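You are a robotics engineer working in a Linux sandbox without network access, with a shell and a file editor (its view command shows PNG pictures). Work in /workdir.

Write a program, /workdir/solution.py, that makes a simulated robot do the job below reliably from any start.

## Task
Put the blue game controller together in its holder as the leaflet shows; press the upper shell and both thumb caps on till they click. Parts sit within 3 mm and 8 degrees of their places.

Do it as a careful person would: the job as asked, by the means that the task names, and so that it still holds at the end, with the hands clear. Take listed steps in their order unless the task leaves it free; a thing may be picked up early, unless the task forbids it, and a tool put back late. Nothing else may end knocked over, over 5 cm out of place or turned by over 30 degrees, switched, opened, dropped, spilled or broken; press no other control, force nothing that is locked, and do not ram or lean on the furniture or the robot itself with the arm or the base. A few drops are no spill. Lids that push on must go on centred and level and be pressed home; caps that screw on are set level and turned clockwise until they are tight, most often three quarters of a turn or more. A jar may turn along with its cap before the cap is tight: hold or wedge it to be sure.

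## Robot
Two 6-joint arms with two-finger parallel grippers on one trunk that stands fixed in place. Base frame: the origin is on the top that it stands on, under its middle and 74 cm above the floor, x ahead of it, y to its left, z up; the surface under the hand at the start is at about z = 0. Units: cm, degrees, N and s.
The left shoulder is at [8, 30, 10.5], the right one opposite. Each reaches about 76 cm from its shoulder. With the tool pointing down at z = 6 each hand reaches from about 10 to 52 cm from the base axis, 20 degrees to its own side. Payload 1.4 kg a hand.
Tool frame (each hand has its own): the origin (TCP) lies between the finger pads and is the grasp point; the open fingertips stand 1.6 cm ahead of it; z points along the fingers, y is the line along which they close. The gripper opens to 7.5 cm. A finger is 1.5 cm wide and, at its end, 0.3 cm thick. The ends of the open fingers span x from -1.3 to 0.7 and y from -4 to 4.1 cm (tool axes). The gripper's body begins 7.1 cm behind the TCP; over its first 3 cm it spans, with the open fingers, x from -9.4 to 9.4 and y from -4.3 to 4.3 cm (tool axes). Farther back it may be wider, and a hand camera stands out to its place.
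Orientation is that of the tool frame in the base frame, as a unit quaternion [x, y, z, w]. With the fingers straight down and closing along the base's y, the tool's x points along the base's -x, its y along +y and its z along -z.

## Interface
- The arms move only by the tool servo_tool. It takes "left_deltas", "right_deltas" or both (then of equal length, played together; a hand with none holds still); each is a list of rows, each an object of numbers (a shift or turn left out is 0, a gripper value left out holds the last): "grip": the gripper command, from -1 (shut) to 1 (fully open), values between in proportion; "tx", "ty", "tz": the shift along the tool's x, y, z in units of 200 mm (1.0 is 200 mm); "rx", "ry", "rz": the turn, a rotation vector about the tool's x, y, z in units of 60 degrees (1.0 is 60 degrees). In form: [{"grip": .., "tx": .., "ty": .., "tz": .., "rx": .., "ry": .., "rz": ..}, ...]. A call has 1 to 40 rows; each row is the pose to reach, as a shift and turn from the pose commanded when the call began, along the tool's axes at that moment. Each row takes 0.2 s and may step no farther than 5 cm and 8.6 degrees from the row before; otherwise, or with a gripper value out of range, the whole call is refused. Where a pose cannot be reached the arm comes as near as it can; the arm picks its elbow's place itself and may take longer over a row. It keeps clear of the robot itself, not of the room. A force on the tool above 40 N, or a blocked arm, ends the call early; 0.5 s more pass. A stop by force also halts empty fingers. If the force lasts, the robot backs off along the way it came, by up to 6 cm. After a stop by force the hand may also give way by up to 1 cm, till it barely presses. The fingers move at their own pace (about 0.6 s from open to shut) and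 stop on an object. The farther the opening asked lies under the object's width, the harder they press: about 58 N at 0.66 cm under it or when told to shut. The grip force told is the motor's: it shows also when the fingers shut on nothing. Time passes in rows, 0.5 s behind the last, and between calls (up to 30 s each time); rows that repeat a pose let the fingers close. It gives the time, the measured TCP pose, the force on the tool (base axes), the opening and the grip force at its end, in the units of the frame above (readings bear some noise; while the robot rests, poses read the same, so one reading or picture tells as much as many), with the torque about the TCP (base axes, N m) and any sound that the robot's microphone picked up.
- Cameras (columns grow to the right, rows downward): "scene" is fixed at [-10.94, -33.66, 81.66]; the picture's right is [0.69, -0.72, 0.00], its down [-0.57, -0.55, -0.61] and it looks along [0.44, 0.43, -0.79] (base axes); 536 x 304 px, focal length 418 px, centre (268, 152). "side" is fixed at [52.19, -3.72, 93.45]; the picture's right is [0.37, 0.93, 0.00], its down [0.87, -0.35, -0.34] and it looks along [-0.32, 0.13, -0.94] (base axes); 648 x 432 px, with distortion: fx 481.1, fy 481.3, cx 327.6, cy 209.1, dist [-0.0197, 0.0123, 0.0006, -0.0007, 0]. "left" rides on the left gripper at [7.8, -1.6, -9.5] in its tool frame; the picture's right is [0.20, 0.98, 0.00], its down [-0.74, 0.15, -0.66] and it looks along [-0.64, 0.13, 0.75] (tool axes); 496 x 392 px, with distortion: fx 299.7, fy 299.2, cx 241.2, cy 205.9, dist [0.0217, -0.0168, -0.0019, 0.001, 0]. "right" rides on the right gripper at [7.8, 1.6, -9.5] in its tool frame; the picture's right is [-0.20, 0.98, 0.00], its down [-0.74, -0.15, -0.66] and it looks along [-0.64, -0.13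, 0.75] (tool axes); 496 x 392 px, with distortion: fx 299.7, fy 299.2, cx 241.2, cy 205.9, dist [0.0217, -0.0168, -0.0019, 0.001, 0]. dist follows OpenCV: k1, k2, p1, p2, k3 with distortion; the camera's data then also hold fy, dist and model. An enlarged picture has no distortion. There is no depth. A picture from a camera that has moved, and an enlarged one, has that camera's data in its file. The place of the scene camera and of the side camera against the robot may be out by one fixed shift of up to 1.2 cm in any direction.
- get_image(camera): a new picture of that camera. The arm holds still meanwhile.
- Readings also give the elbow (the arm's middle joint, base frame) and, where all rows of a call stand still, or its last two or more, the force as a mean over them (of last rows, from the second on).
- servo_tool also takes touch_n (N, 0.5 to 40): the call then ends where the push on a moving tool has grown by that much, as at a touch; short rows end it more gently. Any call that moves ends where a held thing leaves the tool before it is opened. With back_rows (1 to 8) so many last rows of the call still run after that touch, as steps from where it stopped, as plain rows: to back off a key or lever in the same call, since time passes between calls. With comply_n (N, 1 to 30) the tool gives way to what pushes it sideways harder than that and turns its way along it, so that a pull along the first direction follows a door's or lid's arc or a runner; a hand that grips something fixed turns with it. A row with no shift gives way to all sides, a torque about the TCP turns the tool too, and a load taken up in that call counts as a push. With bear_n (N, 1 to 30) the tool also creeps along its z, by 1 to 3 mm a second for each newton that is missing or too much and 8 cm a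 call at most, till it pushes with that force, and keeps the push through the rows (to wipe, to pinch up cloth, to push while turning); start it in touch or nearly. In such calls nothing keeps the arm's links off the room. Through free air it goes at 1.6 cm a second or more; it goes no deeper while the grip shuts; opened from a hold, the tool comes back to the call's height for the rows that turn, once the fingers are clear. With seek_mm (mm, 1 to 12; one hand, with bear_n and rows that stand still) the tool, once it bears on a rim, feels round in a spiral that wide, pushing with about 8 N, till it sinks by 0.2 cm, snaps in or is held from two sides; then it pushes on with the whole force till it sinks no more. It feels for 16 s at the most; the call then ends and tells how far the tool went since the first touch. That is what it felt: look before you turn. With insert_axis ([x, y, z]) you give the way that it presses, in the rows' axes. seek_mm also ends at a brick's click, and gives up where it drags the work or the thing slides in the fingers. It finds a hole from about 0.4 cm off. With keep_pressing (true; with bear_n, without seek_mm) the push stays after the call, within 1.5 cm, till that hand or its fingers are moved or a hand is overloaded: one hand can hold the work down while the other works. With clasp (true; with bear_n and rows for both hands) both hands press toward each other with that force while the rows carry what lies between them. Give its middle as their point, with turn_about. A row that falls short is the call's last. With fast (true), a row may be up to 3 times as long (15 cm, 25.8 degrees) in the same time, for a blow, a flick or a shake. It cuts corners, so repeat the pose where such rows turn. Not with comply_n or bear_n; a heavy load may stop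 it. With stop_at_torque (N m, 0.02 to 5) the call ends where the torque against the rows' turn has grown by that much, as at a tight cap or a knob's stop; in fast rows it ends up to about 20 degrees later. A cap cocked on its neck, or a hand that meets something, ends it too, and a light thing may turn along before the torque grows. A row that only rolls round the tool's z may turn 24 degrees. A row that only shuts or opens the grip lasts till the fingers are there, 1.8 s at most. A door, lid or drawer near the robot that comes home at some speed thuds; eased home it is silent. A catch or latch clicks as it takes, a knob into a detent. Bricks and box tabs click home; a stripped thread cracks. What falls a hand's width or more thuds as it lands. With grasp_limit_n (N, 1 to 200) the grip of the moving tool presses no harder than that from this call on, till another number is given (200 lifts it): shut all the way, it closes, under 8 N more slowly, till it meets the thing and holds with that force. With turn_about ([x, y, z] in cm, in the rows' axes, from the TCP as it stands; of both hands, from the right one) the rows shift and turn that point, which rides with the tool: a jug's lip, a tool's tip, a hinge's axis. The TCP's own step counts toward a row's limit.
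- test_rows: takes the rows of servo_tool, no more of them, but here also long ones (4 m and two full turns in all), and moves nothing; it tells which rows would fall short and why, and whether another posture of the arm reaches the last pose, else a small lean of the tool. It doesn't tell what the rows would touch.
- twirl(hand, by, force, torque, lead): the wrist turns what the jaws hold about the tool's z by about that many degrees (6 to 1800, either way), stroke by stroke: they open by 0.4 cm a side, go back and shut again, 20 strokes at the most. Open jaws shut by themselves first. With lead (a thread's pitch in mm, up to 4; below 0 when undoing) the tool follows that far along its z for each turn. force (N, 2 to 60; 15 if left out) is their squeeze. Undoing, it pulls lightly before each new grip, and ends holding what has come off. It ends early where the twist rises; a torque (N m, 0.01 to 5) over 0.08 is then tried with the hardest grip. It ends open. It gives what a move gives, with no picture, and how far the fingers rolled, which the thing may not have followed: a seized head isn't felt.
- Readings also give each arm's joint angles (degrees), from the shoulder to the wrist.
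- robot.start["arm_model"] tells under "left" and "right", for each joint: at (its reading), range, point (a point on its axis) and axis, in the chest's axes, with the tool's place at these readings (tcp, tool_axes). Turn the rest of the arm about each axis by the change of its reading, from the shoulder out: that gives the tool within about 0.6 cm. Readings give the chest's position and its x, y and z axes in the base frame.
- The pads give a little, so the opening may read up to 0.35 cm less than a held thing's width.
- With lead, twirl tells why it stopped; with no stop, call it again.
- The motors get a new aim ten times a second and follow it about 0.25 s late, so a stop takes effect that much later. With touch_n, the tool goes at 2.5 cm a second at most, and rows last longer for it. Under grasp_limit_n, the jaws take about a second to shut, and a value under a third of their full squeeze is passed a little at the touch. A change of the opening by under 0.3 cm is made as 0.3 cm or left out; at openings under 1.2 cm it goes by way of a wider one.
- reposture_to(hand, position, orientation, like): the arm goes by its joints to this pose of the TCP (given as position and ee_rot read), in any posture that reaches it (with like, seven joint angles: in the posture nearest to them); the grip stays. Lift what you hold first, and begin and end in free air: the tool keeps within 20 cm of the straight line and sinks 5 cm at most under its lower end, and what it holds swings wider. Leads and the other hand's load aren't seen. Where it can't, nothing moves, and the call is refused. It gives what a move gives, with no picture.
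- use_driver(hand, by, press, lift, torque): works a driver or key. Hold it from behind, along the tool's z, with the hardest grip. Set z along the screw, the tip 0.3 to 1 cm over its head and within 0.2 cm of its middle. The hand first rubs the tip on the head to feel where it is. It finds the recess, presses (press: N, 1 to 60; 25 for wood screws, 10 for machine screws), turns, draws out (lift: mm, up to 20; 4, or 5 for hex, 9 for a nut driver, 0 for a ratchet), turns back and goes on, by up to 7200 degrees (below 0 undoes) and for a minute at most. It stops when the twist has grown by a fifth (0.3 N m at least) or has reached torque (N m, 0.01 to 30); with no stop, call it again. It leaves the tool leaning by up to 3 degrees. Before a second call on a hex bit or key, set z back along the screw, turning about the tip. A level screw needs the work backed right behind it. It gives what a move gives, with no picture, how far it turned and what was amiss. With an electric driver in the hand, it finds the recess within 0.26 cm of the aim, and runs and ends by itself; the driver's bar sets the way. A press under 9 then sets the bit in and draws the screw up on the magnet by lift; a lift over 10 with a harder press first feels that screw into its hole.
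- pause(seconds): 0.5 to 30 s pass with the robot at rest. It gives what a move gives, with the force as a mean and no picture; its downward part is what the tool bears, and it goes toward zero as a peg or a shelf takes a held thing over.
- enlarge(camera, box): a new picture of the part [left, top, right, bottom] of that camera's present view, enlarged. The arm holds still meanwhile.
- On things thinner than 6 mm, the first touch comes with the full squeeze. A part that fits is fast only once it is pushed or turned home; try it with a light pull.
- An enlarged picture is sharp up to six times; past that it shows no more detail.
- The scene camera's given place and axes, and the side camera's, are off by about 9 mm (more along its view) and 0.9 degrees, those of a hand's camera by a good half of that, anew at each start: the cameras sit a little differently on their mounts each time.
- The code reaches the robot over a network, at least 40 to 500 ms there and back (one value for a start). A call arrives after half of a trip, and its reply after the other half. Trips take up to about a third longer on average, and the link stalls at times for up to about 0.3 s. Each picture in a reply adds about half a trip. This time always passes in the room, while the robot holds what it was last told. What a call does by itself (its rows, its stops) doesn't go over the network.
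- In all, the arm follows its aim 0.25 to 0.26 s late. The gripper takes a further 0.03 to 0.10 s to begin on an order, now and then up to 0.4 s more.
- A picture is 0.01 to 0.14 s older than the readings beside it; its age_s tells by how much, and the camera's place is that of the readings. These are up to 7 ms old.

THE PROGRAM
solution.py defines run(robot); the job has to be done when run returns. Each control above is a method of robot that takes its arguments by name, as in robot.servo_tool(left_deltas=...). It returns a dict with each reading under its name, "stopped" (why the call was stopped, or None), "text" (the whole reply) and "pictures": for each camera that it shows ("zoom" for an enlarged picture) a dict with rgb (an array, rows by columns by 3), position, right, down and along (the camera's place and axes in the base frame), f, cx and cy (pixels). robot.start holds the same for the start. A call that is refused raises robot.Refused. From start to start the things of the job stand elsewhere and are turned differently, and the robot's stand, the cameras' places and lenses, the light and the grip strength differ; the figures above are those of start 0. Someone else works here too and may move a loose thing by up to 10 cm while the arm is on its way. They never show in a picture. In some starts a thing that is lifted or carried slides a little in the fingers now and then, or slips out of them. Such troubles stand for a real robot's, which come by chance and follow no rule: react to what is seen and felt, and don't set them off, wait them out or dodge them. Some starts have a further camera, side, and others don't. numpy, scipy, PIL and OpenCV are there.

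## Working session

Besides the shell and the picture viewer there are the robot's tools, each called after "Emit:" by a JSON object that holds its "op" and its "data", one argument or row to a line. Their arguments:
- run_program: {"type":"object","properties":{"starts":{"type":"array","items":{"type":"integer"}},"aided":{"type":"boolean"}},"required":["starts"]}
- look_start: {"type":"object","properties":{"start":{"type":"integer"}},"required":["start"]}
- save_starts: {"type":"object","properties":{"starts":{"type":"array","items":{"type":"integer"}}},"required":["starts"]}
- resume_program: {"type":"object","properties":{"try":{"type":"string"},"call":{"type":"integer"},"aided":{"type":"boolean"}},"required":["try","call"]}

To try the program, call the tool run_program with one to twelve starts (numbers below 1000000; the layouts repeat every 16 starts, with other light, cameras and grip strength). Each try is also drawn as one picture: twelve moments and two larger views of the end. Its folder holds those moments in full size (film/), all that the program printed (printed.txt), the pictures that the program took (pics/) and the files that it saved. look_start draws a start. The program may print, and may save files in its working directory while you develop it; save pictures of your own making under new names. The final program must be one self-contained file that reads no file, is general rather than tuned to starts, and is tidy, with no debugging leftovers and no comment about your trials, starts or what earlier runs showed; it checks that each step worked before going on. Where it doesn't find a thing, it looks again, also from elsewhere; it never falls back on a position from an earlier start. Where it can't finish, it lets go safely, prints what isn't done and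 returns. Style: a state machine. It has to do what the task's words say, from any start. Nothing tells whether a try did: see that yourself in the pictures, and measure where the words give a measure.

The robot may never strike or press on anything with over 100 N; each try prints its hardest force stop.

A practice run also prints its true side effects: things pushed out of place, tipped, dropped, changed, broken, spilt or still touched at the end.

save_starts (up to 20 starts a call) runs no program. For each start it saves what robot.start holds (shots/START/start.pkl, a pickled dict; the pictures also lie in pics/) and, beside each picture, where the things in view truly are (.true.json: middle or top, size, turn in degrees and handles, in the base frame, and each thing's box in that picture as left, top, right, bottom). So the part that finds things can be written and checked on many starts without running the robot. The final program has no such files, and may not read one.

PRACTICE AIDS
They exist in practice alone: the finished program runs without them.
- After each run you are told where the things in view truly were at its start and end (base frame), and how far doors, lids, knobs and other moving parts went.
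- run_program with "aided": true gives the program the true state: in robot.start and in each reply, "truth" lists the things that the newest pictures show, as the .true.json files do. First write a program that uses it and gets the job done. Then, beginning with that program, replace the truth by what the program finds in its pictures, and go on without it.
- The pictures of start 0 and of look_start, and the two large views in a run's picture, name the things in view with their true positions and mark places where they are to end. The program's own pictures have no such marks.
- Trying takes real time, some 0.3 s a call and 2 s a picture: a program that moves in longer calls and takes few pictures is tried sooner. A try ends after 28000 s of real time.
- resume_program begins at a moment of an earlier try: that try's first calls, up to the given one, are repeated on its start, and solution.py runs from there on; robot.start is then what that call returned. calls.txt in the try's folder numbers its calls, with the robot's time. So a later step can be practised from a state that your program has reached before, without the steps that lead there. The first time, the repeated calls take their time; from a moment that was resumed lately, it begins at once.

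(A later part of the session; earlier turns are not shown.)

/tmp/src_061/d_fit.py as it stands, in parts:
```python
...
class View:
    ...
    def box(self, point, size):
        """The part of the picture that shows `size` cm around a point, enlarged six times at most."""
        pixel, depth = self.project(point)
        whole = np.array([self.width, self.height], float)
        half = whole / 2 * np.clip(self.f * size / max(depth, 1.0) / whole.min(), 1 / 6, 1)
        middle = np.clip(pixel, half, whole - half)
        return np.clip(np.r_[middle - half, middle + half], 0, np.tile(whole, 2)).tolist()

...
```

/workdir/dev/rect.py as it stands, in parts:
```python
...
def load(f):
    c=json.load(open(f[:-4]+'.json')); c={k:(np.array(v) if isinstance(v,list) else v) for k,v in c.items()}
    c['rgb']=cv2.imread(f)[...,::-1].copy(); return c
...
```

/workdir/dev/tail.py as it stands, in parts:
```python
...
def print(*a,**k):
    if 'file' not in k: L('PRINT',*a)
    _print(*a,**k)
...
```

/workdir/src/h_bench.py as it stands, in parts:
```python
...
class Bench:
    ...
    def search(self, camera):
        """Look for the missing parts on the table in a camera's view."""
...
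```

View /tmp/m.png

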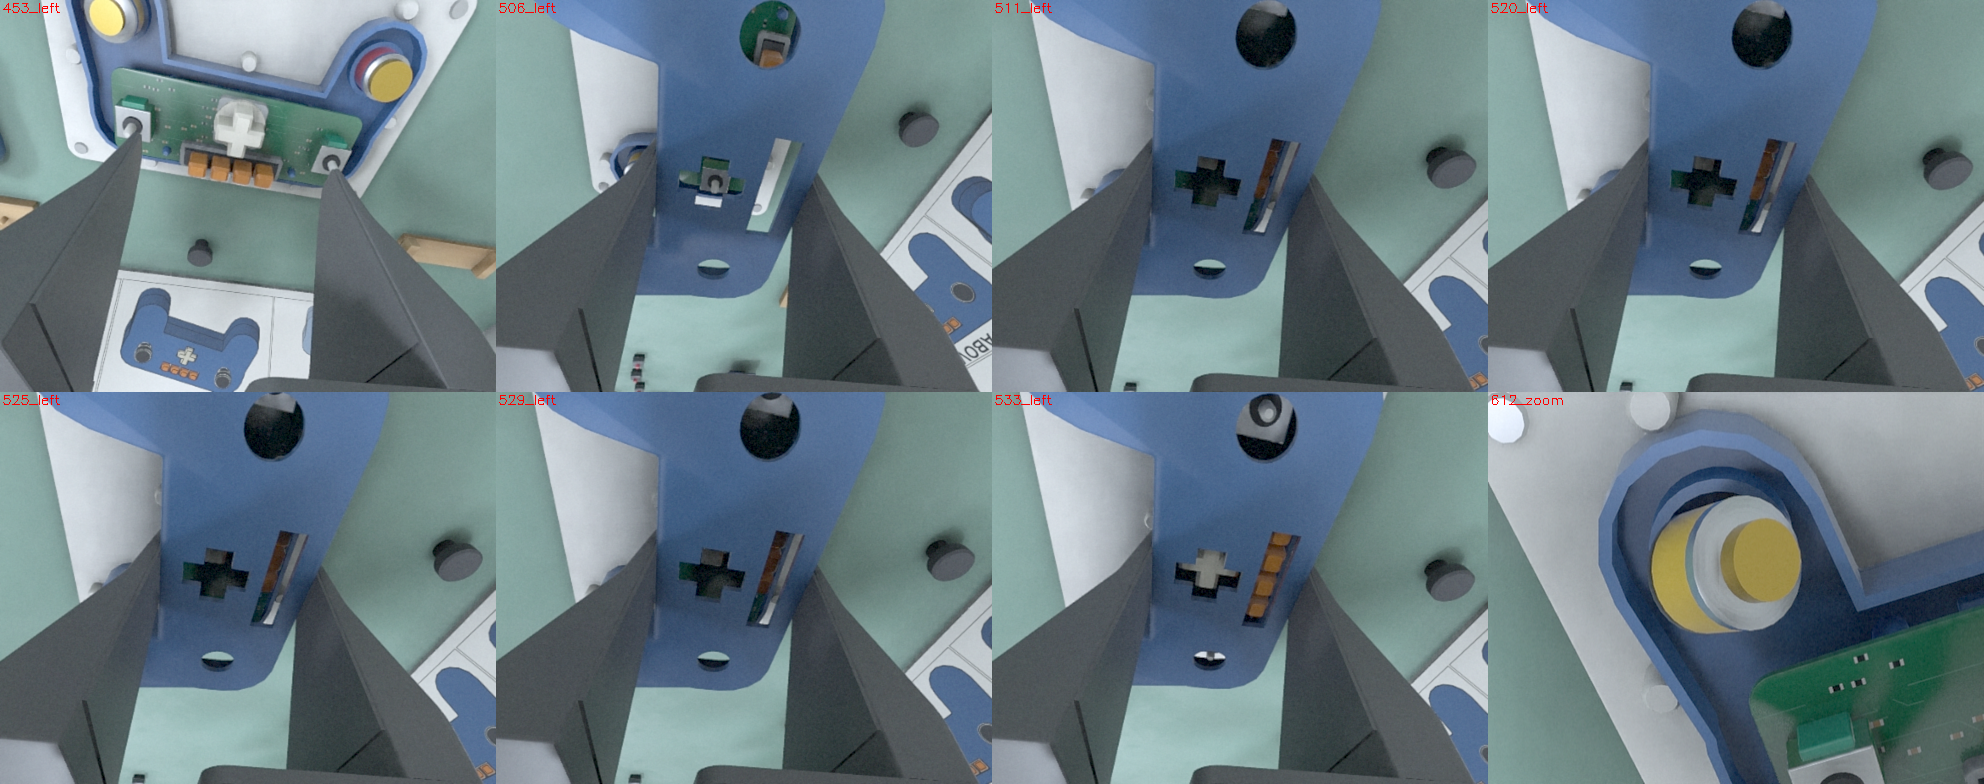

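```bash
cd /workdir; cat > /tmp/us.py <<'E'
import glob,re,sys
part=sys.argv[1]
for f in sorted(glob.glob('/workdir/runs/0[456]*_start*/log.txt')):
    run=f.split('/')[-2]
    if run[:3] not in sys.argv[2].split(','): continue
    on=False; out=[]; sc=[]
    for l in open(f):
        if '== ' in l:
            on=(f'== carry {part}' in l or f'== insert {part}' in l)
            if f'== carry {part}' in l and out: out.append('||')
        elif on:
            m=re.search(r'anchor_at_guides \w+ score ([\d.]+)',l)
            if m: sc.append(float(m.group(1)))
            m=re.search(r'miss \[([^\]]*)\]',l)
            if m:
                v=[float(x) for x in m.group(1).split()]
                out.append(f"({v[0]:.1f},{v[1]:.1f},{v[2]:.1f}|{v[3]:.0f},{v[4]:.0f},{v[5]:.0f}|{max(sc):.2f})"); sc=[]
    print(run[:3],run[9:],' '.join(out[:5]).replace('-0.0','0').replace('0.0','0'),len(out))
E
python3 /tmp/us.py "upper shell" 048,052,056,057,063
```

```text
048 100 (0,0.2,4.3|-1,0,-0|0.73) (0,0.2,0.7|0,1,0|0.58) (-0.1,0,0.7|0,1,0|0.65) (0,0,0.2|0,-0,-0|0.65) 4
048 101 (0.4,-0.4,4.8|-0,-1,-0|0.73) (0,-0.1,0.8|-0,0,-0|0.67) (0,-0.1,0.8|-0,0,-0|0.67) (0,0,0.8|0,0,-0|0.66) (0,0,0.1|0,-0,-0|0.63) 5
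048 102 (-0.3,0.5,4.8|-1,1,0|0.78) (-0.1,-0.1,1.0|0,0,0|0.65) (-0.1,-0.1,0.9|0,-0,-0|0.67) (0,0,0.9|0,-0,-0|0.70) (0,0.1,0.1|0,0,-0|0.62) 5
048 103 (0.6,-0.6,4.7|-0,0,-0|0.68) (0.1,0,0.8|-0,1,0|0.68) (0.1,0.1,0.9|0,-0,0|0.68) (0.1,0.1,0.9|0,-0,0|0.69) (0,0.1,0.9|0,-0,0|0.67) 6
048 104 (-0.1,-0.6,4.9|0,0,-0|0.76) (-0.1,-0.1,0.9|-0,0,0|0.69) (0,0,0.8|-0,0,0|0.69) (0,0,0.1|-0,-0,-0|0.71) 4
048 105 (-0.1,-0.1,4.5|-0,1,0|0.71) (0,0,0.9|-1,1,-0|0.63) (0,0.2,0.7|-0,-0,0|0.61) (0,0.1,0.9|0,0,0|0.60) (0.1,0,0.1|0,1,0|0.66) 5
048 106 (0.7,-0.1,4.8|0,1,0|0.71) (-0.1,0.1,0.9|0,-0,0|0.65) (0,0.1,1.0|-0,-0,-0|0.67) (0,0,0.2|-0,-0,-0|0.62) 4
048 107 (-0.4,0.2,4.2|-1,1,1|0.70) (-0.2,0.2,1.0|0,-0,0|0.62) (-0.1,-0.1,1.0|-0,0,-0|0.63) (-0.1,-0.1,0.9|0,-0,-0|0.60) (0,-0.1,0.2|-0,-1,0|0.65) 5
048 108 (0.1,-0.3,4.6|-1,1,-0|0.70) (-0.1,0.3,0.9|1,-1,0|0.61) (-0.1,0.1,0.8|1,-0,0|0.66) (0,-0.1,0.8|-0,-0,-0|0.69) (0,-0.1,0.7|0,-0,-0|0.68) 6
048 109 (0.1,-0.1,4.8|-1,-1,0|0.71) (-0.1,0,0.7|-1,1,-0|0.68) (-0.1,0.1,0.7|0,0,-0|0.68) (0,0,0.8|0,-0,0|0.64) (0,-0.1,0.2|0,-1,0|0.65) 5
048 110 (-0.2,0.1,4.9|0,0,-0|0.77) (-0.1,0,0.8|-1,0,0|0.70) (0,0.1,0.8|0,1,-0|0.71) (0.1,0,0.1|0,-0,-0|0.70) 4
048 111 (-0.5,-0.2,4.8|-0,-0,0|0.76) (0,-0.1,0.9|0,-1,-0|0.68) (0.1,0.1,0.8|0,-0,-0|0.66) (0,0,0.2|-0,0,0|0.66) 4
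052 112 (0.3,-0.1,4.8|-0,1,-1|0.75) (-0.1,0.1,1.0|-0,-0,1|0.64) (-0.1,0.1,0.8|0,0,0|0.65) (0,0.1,0.8|0,0,0|0.66) (0,0,0.1|0,0,-0|0.66) 5
052 113 (0.1,-0.2,4.6|-2,-1,0|0.67) (0,0.3,0.8|1,0,-0|0.58) (0.1,0.1,0.8|0,0,-0|0.56) (0,0.1,0.7|0,1,0|0.62) (0,0.1,0.8|0,0,0|0.61) 6
052 114 (0.3,0,4.4|-0,1,-0|0.74) (0,0,0.9|0,-0,0|0.67) (0.1,0,0.9|-0,-0,0|0.70) (0,0,0.2|0,-1,-0|0.63) 4
052 115 (0,0.3,4.7|-1,1,-0|0.70) (-0.2,0,0.9|0,-0,0|0.65) (-0.1,0,0.8|0,0,0|0.68) (0,0.2,0.9|0,0,0|0.68) (0,0.1,0.9|0,0,0|0.66) 6
052 116 (0.1,0.2,4.2|-1,0,-0|0.67) (-0.1,0,0.9|0,0,-0|0.69) (-0.1,0,0.7|0,0,-0|0.68) (-0.1,0,0.7|0,0,-0|0.70) (-0.1,0,0.8|0,0,-0|0.68) 6
052 117 (0.2,-0.3,4.4|-1,1,-1|0.74) (0,0,1.0|-0,-0,1|0.61) (-0.1,0.1,0.8|0,0,0|0.66) (-0.1,0,0.1|-0,-2,-0|0.62) 4
052 119 (0.4,-0.6,4.6|-1,-1,-0|0.77) (-0.1,0,1.0|0,-1,-0|0.63) (0,0,0.7|1,-0,-0|0.65) (0,0.1,0.2|0,-0,-0|0.66) (0,0,0.2|0,-0,0|0.72) 5
052 122 (0.2,-0.1,4.7|-0,0,-1|0.69) (-0.1,0,0.8|0,-1,-0|0.60) (-0.1,-0.1,0.9|0,0,0|0.63) (0,0,0.9|0,0,0|0.60) (0.1,0,0.1|-0,0,0|0.62) 5
052 124 (0.6,-1.1,4.7|-1,1,-0|0.68) (-0.1,0.1,1.0|1,-1,0|0.61) (0,-0.1,1.0|0,-0,-0|0.62) (0,0,0.1|-0,-1,0|0.65) 4
052 125 (0.1,-0.2,4.6|-1,0,-0|0.73) (0,0.2,1.0|-0,0,1|0.62) (0,-0.1,0.9|-0,0,-0|0.66) (0,-0.1,0.1|0,0,-0|0.58) 4
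052 126 (-0.3,0.1,4.8|2,-0,-0|0.67) (0,0.1,0.9|0,1,-0|0.65) (0,0.1,0.7|0,1,0|0.67) (0,0.1,0.7|-0,0,-0|0.67) (0,0.1,0.7|-0,0,0|0.67) 6
052 127 (-0.3,0,4.8|0,0,0|0.71) (-0.1,-0.2,0.4|-1,-1,-0|0.72) (-0.1,-0.1,0.8|-0,0,-0|0.73) (-0.1,-0.1,0.9|-0,1,-0|0.71) (0,0,0.8|0,0,0|0.70) 6
056 128 (0.1,-0.1,4.3|-1,-0,-0|0.74) (0.2,0.2,0.8|0,0,0|0.68) (0,0,0.8|0,0,-0|0.69) (0,0,0.1|-0,0,0|0.69) 4
056 129 (0.2,-0.1,4.7|-2,1,-0|0.73) (-0.1,0.1,1.0|1,0,1|0.67) (-0.1,-0.1,0.8|1,0,0|0.64) (0,0,0.8|0,-0,0|0.64) (-0.1,0,0.2|-0,-2,0|0.62) 5
056 130 (0,-0.1,4.7|-1,-1,-0|0.74) (0.1,0,0.8|-0,0,0|0.72) (0,0.1,0.8|0,0,0|0.69) (0,0.1,0.7|0,0,0|0.73) (-0.1,0.1,0.8|0,1,0|0.73) 6
056 131 (-0.2,0.4,4.8|-1,0,-0|0.73) (0,0,0.8|0,1,0|0.68) (0,0,0.7|0,0,-0|0.65) (0,0,0.1|0,-0,-0|0.65) 4
056 132 (0.2,0.2,4.3|-2,1,-0|0.70) (-0.1,0.3,0.9|1,0,0|0.63) (0,0.1,0.8|1,0,0|0.65) (0,0.1,0.1|0,-0,0|0.69) 4
056 133 (0.2,0,4.4|-2,-1,0|0.73) (0,0.1,0.9|-0,0,-0|0.68) (0,0,0.8|-0,-0,-0|0.68) (0,0,0.1|0,-0,0|0.66) 4
056 134 (-0.3,0.2,4.8|-0,0,0|0.77) (0,0,0.9|0,0,0|0.67) (0,0.1,0.7|0,0,-0|0.67) (0,0,0.7|0,0,-0|0.68) (0.1,0,0.1|-0,-0,-0|0.70) 5
056 135 (0.1,-0.5,4.6|0,-0,0|0.71) (0,0,0.9|-0,-1,-0|0.63) (0,0,0.9|-0,-0,-0|0.63) (0,0,0.1|-0,-0,0|0.61) 4
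056 136 (-0.1,-0.4,4.7|0,0,-0|0.76) (-0.1,0.2,0.8|-0,-0,0|0.68) (0.1,0.1,0.9|0,0,0|0.70) (0.1,0.1,0.9|-0,0,0|0.70) (0.1,0.1,0.8|0,0,0|0.72) 6
056 137 (0.1,-0.4,4.6|0,2,-1|0.72) (-0.1,0.1,1.0|-1,-0,1|0.67) (0,0.1,1.1|-0,-0,1|0.66) (0,0,0.9|-0,-0,0|0.67) (0.1,-0.1,0.1|-0,0,0|0.58) 5
056 138 (0.6,-0.2,4.6|0,2,-1|0.72) (-0.1,0.2,1.0|-0,-1,0|0.64) (0,0.1,1.1|-0,-1,0|0.64) (0,0,0.2|-0,-0,-0|0.66) 4
056 139 (-0.1,-0.1,4.5|-1,0,0|0.66) (-0.1,-0.1,1.0|0,0,0|0.71) (0,0,0.8|0,0,0|0.69) (0,-0.1,0.2|0,-2,-0|0.69) 4
057 140  0
057 141 (0,-0.2,4.8|-1,0,-1|0.77) (-0.1,0.1,0.8|-0,0,0|0.67) (0,0.1,0.9|-0,-0,0|0.66) (0.1,0,0.1|-0,0,-0|0.60) 4
057 142 (-0.3,0.1,4.7|-1,2,-0|0.75) (-0.2,0,0.8|-0,-0,-0|0.63) (-0.2,0,0.8|0,-0,0|0.62) (-0.1,0,0.8|0,-0,0|0.64) (0,-0.1,0.8|0,-0,0|0.64) 7
057 143 (0,-0.6,5.0|0,0,-1|0.70) (-0.1,0.1,1.0|-0,0,0|0.69) (0.1,0.1,1.0|-0,-0,0|0.68) (0,0.1,0.9|-0,0,0|0.69) (0.1,0,0.9|-0,-0,-0|0.69) 6
057 144 (0.3,0,4.6|-1,0,-0|0.75) (0,0,0.9|0,-0,1|0.68) (0,0.1,0.8|0,0,0|0.68) (0,0,0.7|0,0,-0|0.71) (-0.1,-0.1,0.1|-0,-1,0|0.63) 5
057 145 (0,-0.2,4.7|-1,1,-0|0.73) (-0.1,0,0.9|1,0,1|0.65) (0,-0.1,0.7|1,-0,0|0.67) (0,0,0.1|0,-0,-0|0.66) 4
057 146 (-0.2,0.1,4.4|-0,-0,0|0.75) (0.1,-0.1,1.0|0,0,-0|0.68) (-0.1,0.1,0.6|0,0,-0|0.68) (0,0.1,0.1|-0,-0,0|0.67) 4
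057 147  0
057 148 (0,0.3,4.2|-1,0,-0|0.72) (0.1,0.2,0.6|0,1,0|0.67) (-0.1,0.1,0.7|0,1,-0|0.67) (0,0.1,0.8|0,-0,0|0.64) (0,0.1,1.0|0,-0,0|0.65) 6
057 149 (-0.3,0,4.4|-1,1,-0|0.68) (0,0.1,1.0|-0,-0,0|0.63) (-0.1,0.1,0.8|0,0,0|0.65) (0,0.1,0.9|0,-0,0|0.64) (0,0,0.1|0,-0,0|0.62) 5
057 150 (-0.2,0.2,4.8|-1,0,-0|0.68) (-0.1,0.1,0.8|0,-0,0|0.65) (-0.1,0.1,0.8|0,-0,0|0.66) (0,0,0.8|0,-0,0|0.61) (-0.1,-0.1,0.1|-0,-1,-0|0.65) 5
057 151 (0.4,-0.3,4.7|-1,1,-0|0.68) (-0.1,0.1,0.8|1,0,0|0.64) (-0.1,0.1,0.8|0,-0,-0|0.64) (-0.1,0,0.8|0,-0,-0|0.64) (-0.1,0,0.9|0,-0,-0|0.66) 6
063 154 (0.1,-0.5,4.2|1,1,-0|0.70) (-0.1,0.1,0.9|0,0,0|0.63) (-0.1,0.1,0.9|0,-0,0|0.61) (0,0.1,0.9|0,0,0|0.62) (-0.1,0,0.1|0,-1,0|0.64) 5
063 156 (0.5,-1.3,4.7|-0,1,-1|0.74) (-0.1,0.2,0.8|0,-0,1|0.62) (0,0.1,0.9|-0,-0,0|0.66) (0.1,0.1,1.1|-0,-0,-0|0.67) (0.1,0,1.0|0,-0,-0|0.69) 6
063 159 (-0.3,-0.6,5.1|1,-1,-0|0.70) (0,0.1,0.9|-1,0,-1|0.66) (0,0.2,0.8|-0,0,-0|0.66) (0,0.2,0.9|0,0,1|0.64) (0,0.1,0.8|0,-0,0|0.67) 6
```

```bash
cd /workdir; D=runs/061_start156/pics; ls $D | grep -E "^(45[3-9]|4[6-9].|50.)_.*png" | tr '\n' ' '; echo; D=runs/061_start159/pics; ls $D | grep -E "^(46[5-9]|4[7-9].|5[0-3].)_.*png" | tr '\n' ' '; python3 - <<'E'
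import cv2,numpy as np,glob,os
ims=[]
for st,lo,hi in ((156,455,507),(159,467,522)):
  for f in sorted(glob.glob(f'/workdir/runs/061_start{st}/pics/*.png')):
    n=int(os.path.basename(f)[:3])
    if lo<=n<=hi and 'zoom' not in f:
        im=cv2.imread(f); im=cv2.resize((255*(im/255)**0.7).astype('u1'),(496,392)); cv2.putText(im,f'{st} '+os.path.basename(f),(2,12),0,0.45,(0,0,255),1)
        ims.append(im)
cols=4; ims+=[ims[0]*0]*(-len(ims)%cols)
cv2.imwrite('/tmp/m.png',np.vstack([np.hstack(ims[i:i+cols]) for i in range(0,len(ims),cols)]))
E
```

```text
453_left.png 454_zoom.png 460_zoom.png 461_right.png 464_zoom.png 466_zoom.png 468_zoom.png 474_zoom.png 478_right.png 479_zoom.png 491_zoom.png 492_left.png 495_zoom.png 497_zoom.png 499_zoom.png 502_zoom.png 506_left.png 507_zoom.png 
465_left.png 466_zoom.png 472_zoom.png 473_right.png 476_zoom.png 478_zoom.png 480_zoom.png 486_zoom.png 490_right.png 491_zoom.png 502_zoom.png 503_left.png 506_zoom.png 508_zoom.png 510_zoom.png 516_zoom.png 521_left.png 522_zoom.png 525_left.png 526_zoom.png 528_left.png 529_zoom.png 531_left.png 532_zoom.png 534_left.png 535_zoom.png 538_left.png 539_zoom.png 
```

View /tmp/m.png

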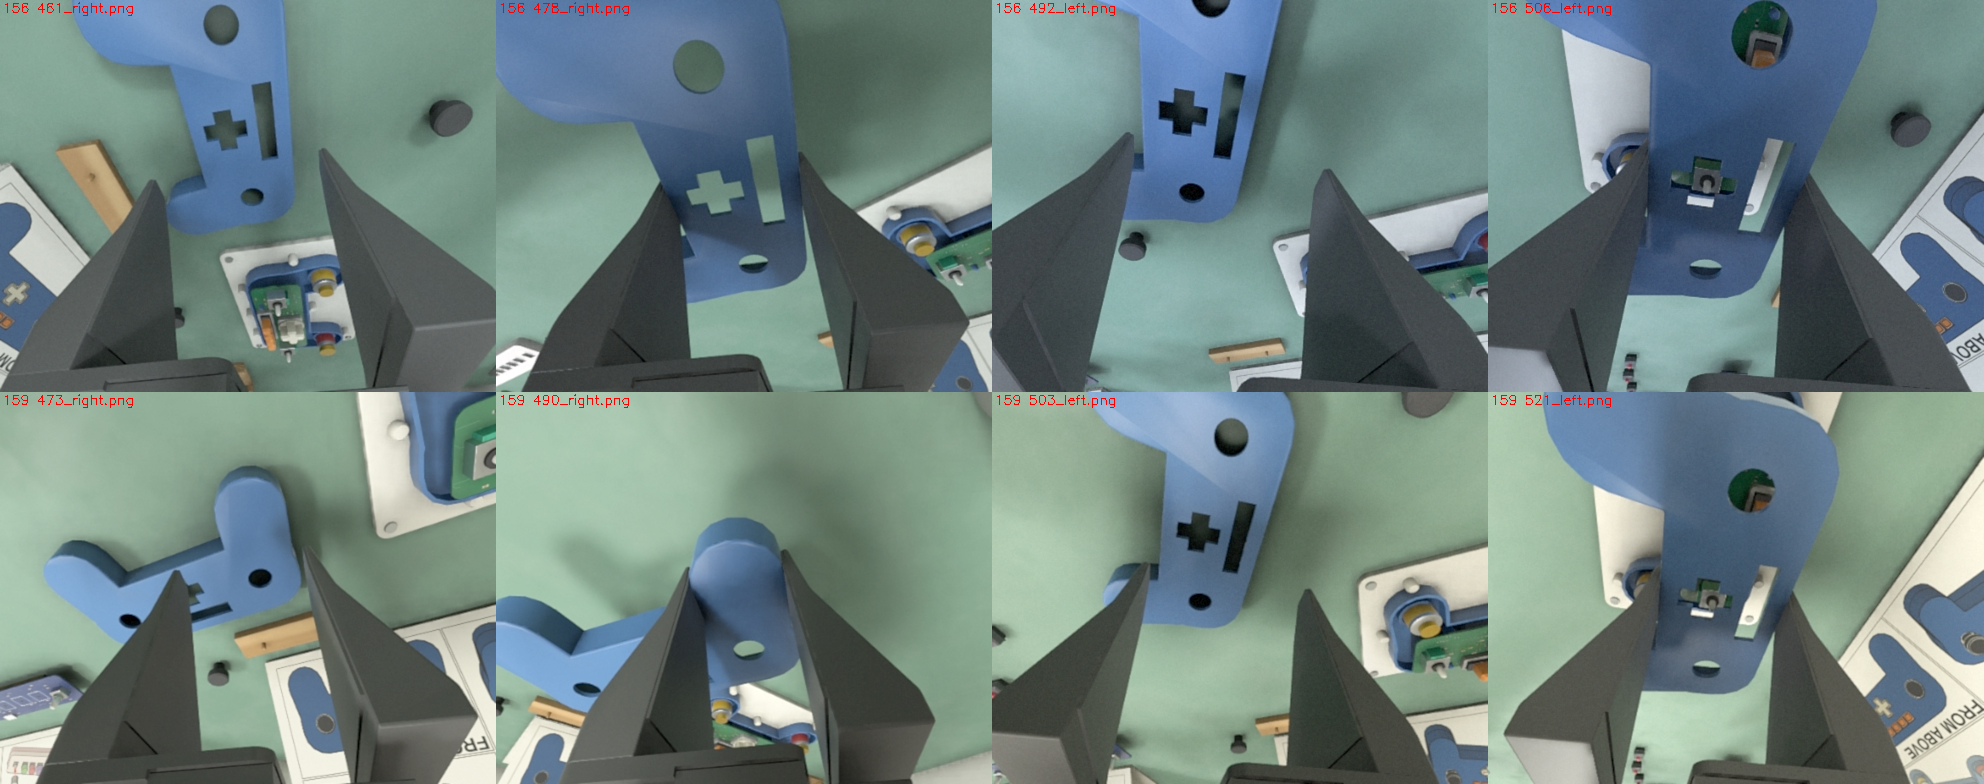

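```bash
cd /workdir; ls runs/063_start156/pics | grep -E "^(5[0-3].|49.)_left.*png" | tr '\n' ' '; python3 - <<'E'
import cv2,numpy as np,glob,os,json
ims=[]
def add(f,box):
    im=cv2.imread(f)[box[1]:box[3],box[0]:box[2]]; im=cv2.resize((255*(im/255)**0.6).astype('u1'),(400,400),interpolation=cv2.INTER_CUBIC); cv2.putText(im,f[-28:],(2,12),0,0.45,(0,0,255),1); ims.append(im)
D='/workdir/runs/061_start156/pics/'
for n in (506,511,514,517,520,525,529,533,537,542): 
    add(D+f'{n}_left.png',(90,110,190,210)); j=json.load(open(D+f'{n}_left.json')); print(n,j['position'],j['along'])
D='/workdir/runs/061_start159/pics/'
for n in (521,525,528,531,534,538): 
    add(D+f'{n}_left.png',(100,130,200,230)); j=json.load(open(D+f'{n}_left.json')); print(n,j['position'],j['along'])
cols=4; ims+=[ims[0]*0]*(-len(ims)%cols)
cv2.imwrite('/tmp/m.png',np.vstack([np.hstack(ims[i:i+cols]) for i in range(0,len(ims),cols)]))
E
```

```text
491_left.png 506_left.png 510_left.png 513_left.png 516_left.png 519_left.png 523_left.png 531_left.png 536_left.png 506 [35.41, 18.61, 18.1] [0.2274, -0.6681, -0.7084]
511 [35.23, 18.67, 14.54] [0.2179, -0.6696, -0.7101]
514 [35.18, 18.67, 14.51] [0.2208, -0.6719, -0.707]
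517 [35.28, 18.79, 14.44] [0.2173, -0.6725, -0.7075]
520 [35.23, 18.7, 14.44] [0.2169, -0.6715, -0.7085]
525 [35.14, 18.79, 14.35] [0.2229, -0.6723, -0.7058]
529 [35.0, 19.03, 14.35] [0.2317, -0.6723, -0.7031]
533 [35.06, 19.35, 13.74] [0.2247, -0.6594, -0.7175]
537 [35.07, 19.08, 13.76] [0.2233, -0.6575, -0.7196]
542 [34.98, 18.72, 13.74] [0.2216, -0.6605, -0.7174]
521 [36.32, 19.4, 17.91] [0.1518, -0.703, -0.6948]
525 [36.37, 19.88, 14.12] [0.1665, -0.7036, -0.6908]
528 [36.53, 19.76, 13.85] [0.1455, -0.6942, -0.7049]
531 [36.62, 19.71, 13.75] [0.1484, -0.6977, -0.7008]
534 [36.49, 19.64, 14.02] [0.1505, -0.6953, -0.7028]
538 [36.47, 19.61, 13.28] [0.1465, -0.6966, -0.7024]
```

View /tmp/m.png

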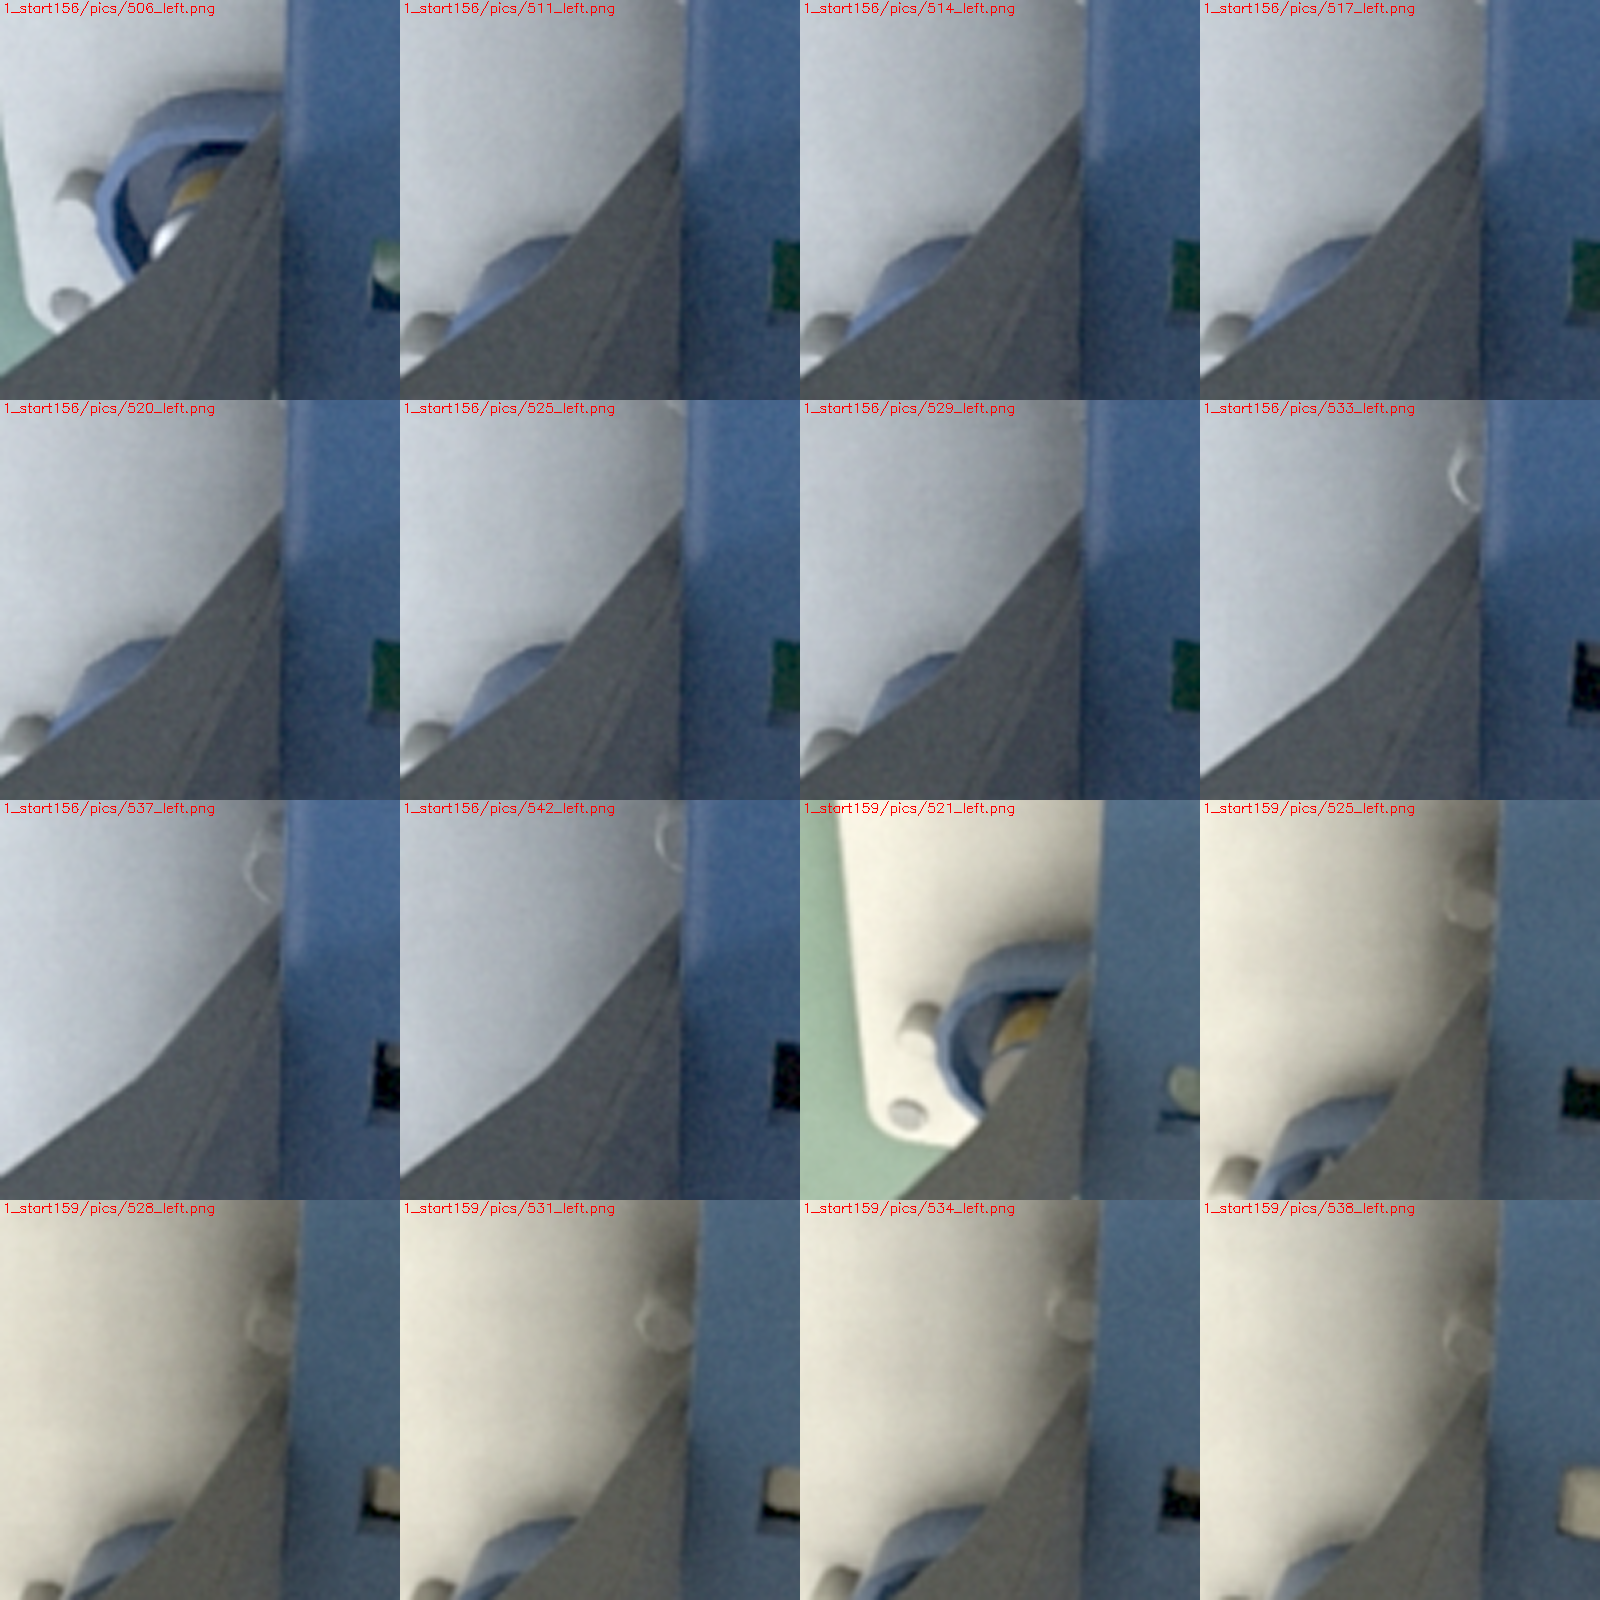

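```bash
cd /workdir; python3 - <<'E'
import glob,os
calls=[l.split() for l in open('/workdir/runs/061_start159/calls.txt')]
pics=sorted(os.path.basename(f) for f in glob.glob('/workdir/runs/061_start159/pics/*.png') if not os.path.basename(f).startswith('000'))
pc=[c for c in calls if c[3] in('get_image','enlarge')]
print(len(pics),len(pc),len(calls))
for p,c in zip(pics,pc):
    if int(p[:3])>=503 and 'zoom' not in p: print(p,c[0],c[1],c[3],end='; ')
E
echo 'def run(robot):
    pass' > solution.py
```

```text
288 288 704
503_left.png 460 470.6 get_image; 521_left.png 477 484.9 get_image; 525_left.png 481 489.6 get_image; 528_left.png 484 493.1 get_image; 531_left.png 487 496.5 get_image; 534_left.png 490 500.0 get_image; 538_left.png 494 504.9 get_image; 546_left.png 501 513.1 get_image; 551_left.png 506 520.5 get_image; 572_left.png 526 547.4 get_image; 577_left.png 531 554.2 get_image; 591_left.png 545 566.6 get_image; 596_left.png 549 570.8 get_image; 599_left.png 552 573.2 get_image; 602_left.png 555 575.8 get_image; 605_left.png 558 578.3 get_image; 609_left.png 562 582.3 get_image; 616_left.png 569 589.1 get_image; 633_left.png 585 611.9 get_image; 640_right.png 592 621.2 get_image; 644_right.png 596 628.5 get_image; 660_right.png 611 643.0 get_image; 674_left.png 625 659.9 get_image; 689_left.png 639 672.5 get_image; 693_left.png 643 676.8 get_image; 696_left.png 646 679.3 get_image; 699_left.png 649 681.8 get_image; 702_left.png 652 684.3 get_image; 706_left.png 656 688.2 get_image; 710_left.png 660 693.9 get_image; 714_left.png 664 697.9 get_image; 719_left.png 668 703.4 get_image; 726_left.png 675 710.5 get_image; 731_left.png 680 715.5 get_image; 748_left.png 696 741.7 get_image; 753_left.png 701 746.8 get_image; 
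```

Emit:
{"op": "resume_program", "data": {
  "try": "061_start159",
  "call": 481
}}

```text
start 159: the program ran to its end; ended at 490 s after 0 calls; force stops 0; side effects: gp upper is still touched; picture: runs/064_start159/film.png
truly, at the start (base frame, cm): red rumble motor middle [25.1, 12.7, 1.2], turned 132.0 degrees; yellow rumble motor middle [25.4, 1.3, 1.2], turned -96.0 degrees; battery pack middle [58.7, 39.5, 0.6], turned 100.0 degrees; controller board middle [37.7, 33.9, 1.1], turned 164.0 degrees; cross key middle [18.6, -11.1, 0.9], turned -39.0 degrees; orange key row middle [15.0, 2.5, 0.9], turned -106.0 degrees; upper controller shell middle [40.0, -10.1, 1.0], turned -90.0 degrees; thumb cap middle [20.3, 5.7, 0.9], turned -108.0 degrees; thumb cap middle [51.2, -12.6, 0.9], turned 27.0 degrees; small board rest middle [46.5, 31.0, 0.7], turned -90.0 degrees; key switch middle [32.8, -30.5, 0.8], turned -90.0 degrees; keypad board middle [47.0, -35.0, 2.4], turned -90.0 degrees; key switch middle [33.2, -25.5, 0.8], turned -90.0 degrees; key switch middle [33.2, -35.5, 0.8], turned -90.0 degrees; long board rest middle [47.0, -35.0, 0.7], turned -90.0 degrees; key switch middle [27.4, -30.5, 0.8], turned -90.0 degrees
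truly, at the end (base frame, cm): red rumble motor middle [34.4, 17.9, 2.1], turned 147.0 degrees; yellow rumble motor middle [34.2, 6.1, 2.1], turned -66.0 degrees; controller board middle [38.6, 12.0, 3.2], turned -90.0 degrees; cross key middle [37.8, 12.0, 3.2], turned 90.0 degrees; orange key row middle [40.1, 12.0, 3.2], turned -90.0 degrees; upper controller shell middle [37.0, 12.0, 3.9], turned -90.0 degrees; thumb cap middle [20.3, 5.7, 0.9], turned -108.0 degrees; thumb cap middle [51.2, -12.6, 0.9], turned 27.0 degrees; lower controller shell middle [36.8, 12.0, 1.7], turned -90.0 degrees; keypad board middle [47.0, -35.0, 2.4], turned -90.0 degrees; key switch middle [32.8, -30.5, 0.8], turned -90.0 degrees; key switch middle [33.2, -25.5, 0.8], turned -90.0 degrees; long board rest middle [47.0, -35.0, 0.7], turned -90.0 degrees; key switch middle [33.2, -35.5, 0.8], turned -90.0 degrees; key switch middle [27.4, -30.5, 0.8], turned -90.0 degrees; key switch middle [27.0, -25.5, 0.8], turned -90.0 degrees
```

Emit:
{"op": "resume_program", "data": {
  "try": "061_start159",
  "call": 506
}}

```text
start 159: the program ran to its end; ended at 521 s after 0 calls; force stops 0; side effects: none; picture: runs/065_start159/film.png
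truly, at the start (base frame, cm): red rumble motor middle [25.1, 12.7, 1.2], turned 132.0 degrees; yellow rumble motor middle [25.4, 1.3, 1.2], turned -96.0 degrees; battery pack middle [58.7, 39.5, 0.6], turned 100.0 degrees; controller board middle [37.7, 33.9, 1.1], turned 164.0 degrees; cross key middle [18.6, -11.1, 0.9], turned -39.0 degrees; orange key row middle [15.0, 2.5, 0.9], turned -106.0 degrees; upper controller shell middle [40.0, -10.1, 1.0], turned -90.0 degrees; thumb cap middle [20.3, 5.7, 0.9], turned -108.0 degrees; thumb cap middle [51.2, -12.6, 0.9], turned 27.0 degrees; small board rest middle [46.5, 31.0, 0.7], turned -90.0 degrees; key switch middle [32.8, -30.5, 0.8], turned -90.0 degrees; keypad board middle [47.0, -35.0, 2.4], turned -90.0 degrees; key switch middle [33.2, -25.5, 0.8], turned -90.0 degrees; key switch middle [33.2, -35.5, 0.8], turned -90.0 degrees; long board rest middle [47.0, -35.0, 0.7], turned -90.0 degrees; key switch middle [27.4, -30.5, 0.8], turned -90.0 degrees
truly, at the end (base frame, cm): controller board middle [38.6, 12.0, 3.2], turned -90.0 degrees; cross key middle [37.8, 12.0, 3.2], turned 90.0 degrees; orange key row middle [40.1, 12.0, 3.2], turned -90.0 degrees; upper controller shell middle [36.8, 12.0, 2.9], turned -90.0 degrees; thumb cap middle [20.3, 5.7, 0.9], turned -108.0 degrees; thumb cap middle [51.2, -12.6, 0.9], turned 27.0 degrees; lower controller shell middle [36.8, 12.0, 1.7], turned -90.0 degrees; keypad board middle [47.0, -35.0, 2.4], turned -90.0 degrees; key switch middle [32.8, -30.5, 0.8], turned -90.0 degrees; key switch middle [33.2, -25.5, 0.8], turned -90.0 degrees; long board rest middle [47.0, -35.0, 0.7], turned -90.0 degrees; key switch middle [33.2, -35.5, 0.8],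 turned -90.0 degrees; key switch middle [27.4, -30.5, 0.8], turned -90.0 degrees; key switch middle [27.0, -25.5, 0.8], turned -90.0 degrees; key switch middle [27.0, -35.5, 0.8], turned -90.0 degrees; thumb cap rest middle [49.0, -5.0, 0.7], turned -90.0 degrees
```

Emit:
{"op": "resume_program", "data": {
  "try": "061_start159",
  "call": 526
}}

```text
start 159: the program ran to its end; ended at 548 s after 0 calls; force stops 0; side effects: none; picture: runs/066_start159/film.png
truly, at the start (base frame, cm): red rumble motor middle [25.1, 12.7, 1.2], turned 132.0 degrees; yellow rumble motor middle [25.4, 1.3, 1.2], turned -96.0 degrees; battery pack middle [58.7, 39.5, 0.6], turned 100.0 degrees; controller board middle [37.7, 33.9, 1.1], turned 164.0 degrees; cross key middle [18.6, -11.1, 0.9], turned -39.0 degrees; orange key row middle [15.0, 2.5, 0.9], turned -106.0 degrees; upper controller shell middle [40.0, -10.1, 1.0], turned -90.0 degrees; thumb cap middle [20.3, 5.7, 0.9], turned -108.0 degrees; thumb cap middle [51.2, -12.6, 0.9], turned 27.0 degrees; small board rest middle [46.5, 31.0, 0.7], turned -90.0 degrees; key switch middle [32.8, -30.5, 0.8], turned -90.0 degrees; keypad board middle [47.0, -35.0, 2.4], turned -90.0 degrees; key switch middle [33.2, -25.5, 0.8], turned -90.0 degrees; key switch middle [33.2, -35.5, 0.8], turned -90.0 degrees; long board rest middle [47.0, -35.0, 0.7], turned -90.0 degrees; key switch middle [27.4, -30.5, 0.8], turned -90.0 degrees
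truly, at the end (base frame, cm): controller board middle [38.6, 12.0, 3.2], turned -90.0 degrees; cross key middle [37.7, 12.0, 3.2], turned 90.0 degrees; orange key row middle [40.0, 12.0, 3.2], turned -90.0 degrees; upper controller shell middle [36.8, 12.0, 2.8], turned -90.0 degrees; thumb cap middle [20.3, 5.7, 0.9], turned -108.0 degrees; thumb cap middle [51.2, -12.6, 0.9], turned 27.0 degrees; lower controller shell middle [36.8, 12.0, 1.7], turned -90.0 degrees; keypad board middle [47.0, -35.0, 2.4], turned -90.0 degrees; key switch middle [32.8, -30.5, 0.8], turned -90.0 degrees; key switch middle [33.2, -25.5, 0.8], turned -90.0 degrees; long board rest middle [47.0, -35.0, 0.7], turned -90.0 degrees; key switch middle [33.2, -35.5, 0.8], turned -90.0 degrees; key switch middle [27.4, -30.5, 0.8], turned -90.0 degrees; key switch middle [27.0, -25.5, 0.8], turned -90.0 degrees; key switch middle [27.0, -35.5, 0.8], turned -90.0 degrees; thumb cap rest middle [49.0, -5.0, 0.7], turned -90.0 degrees
```

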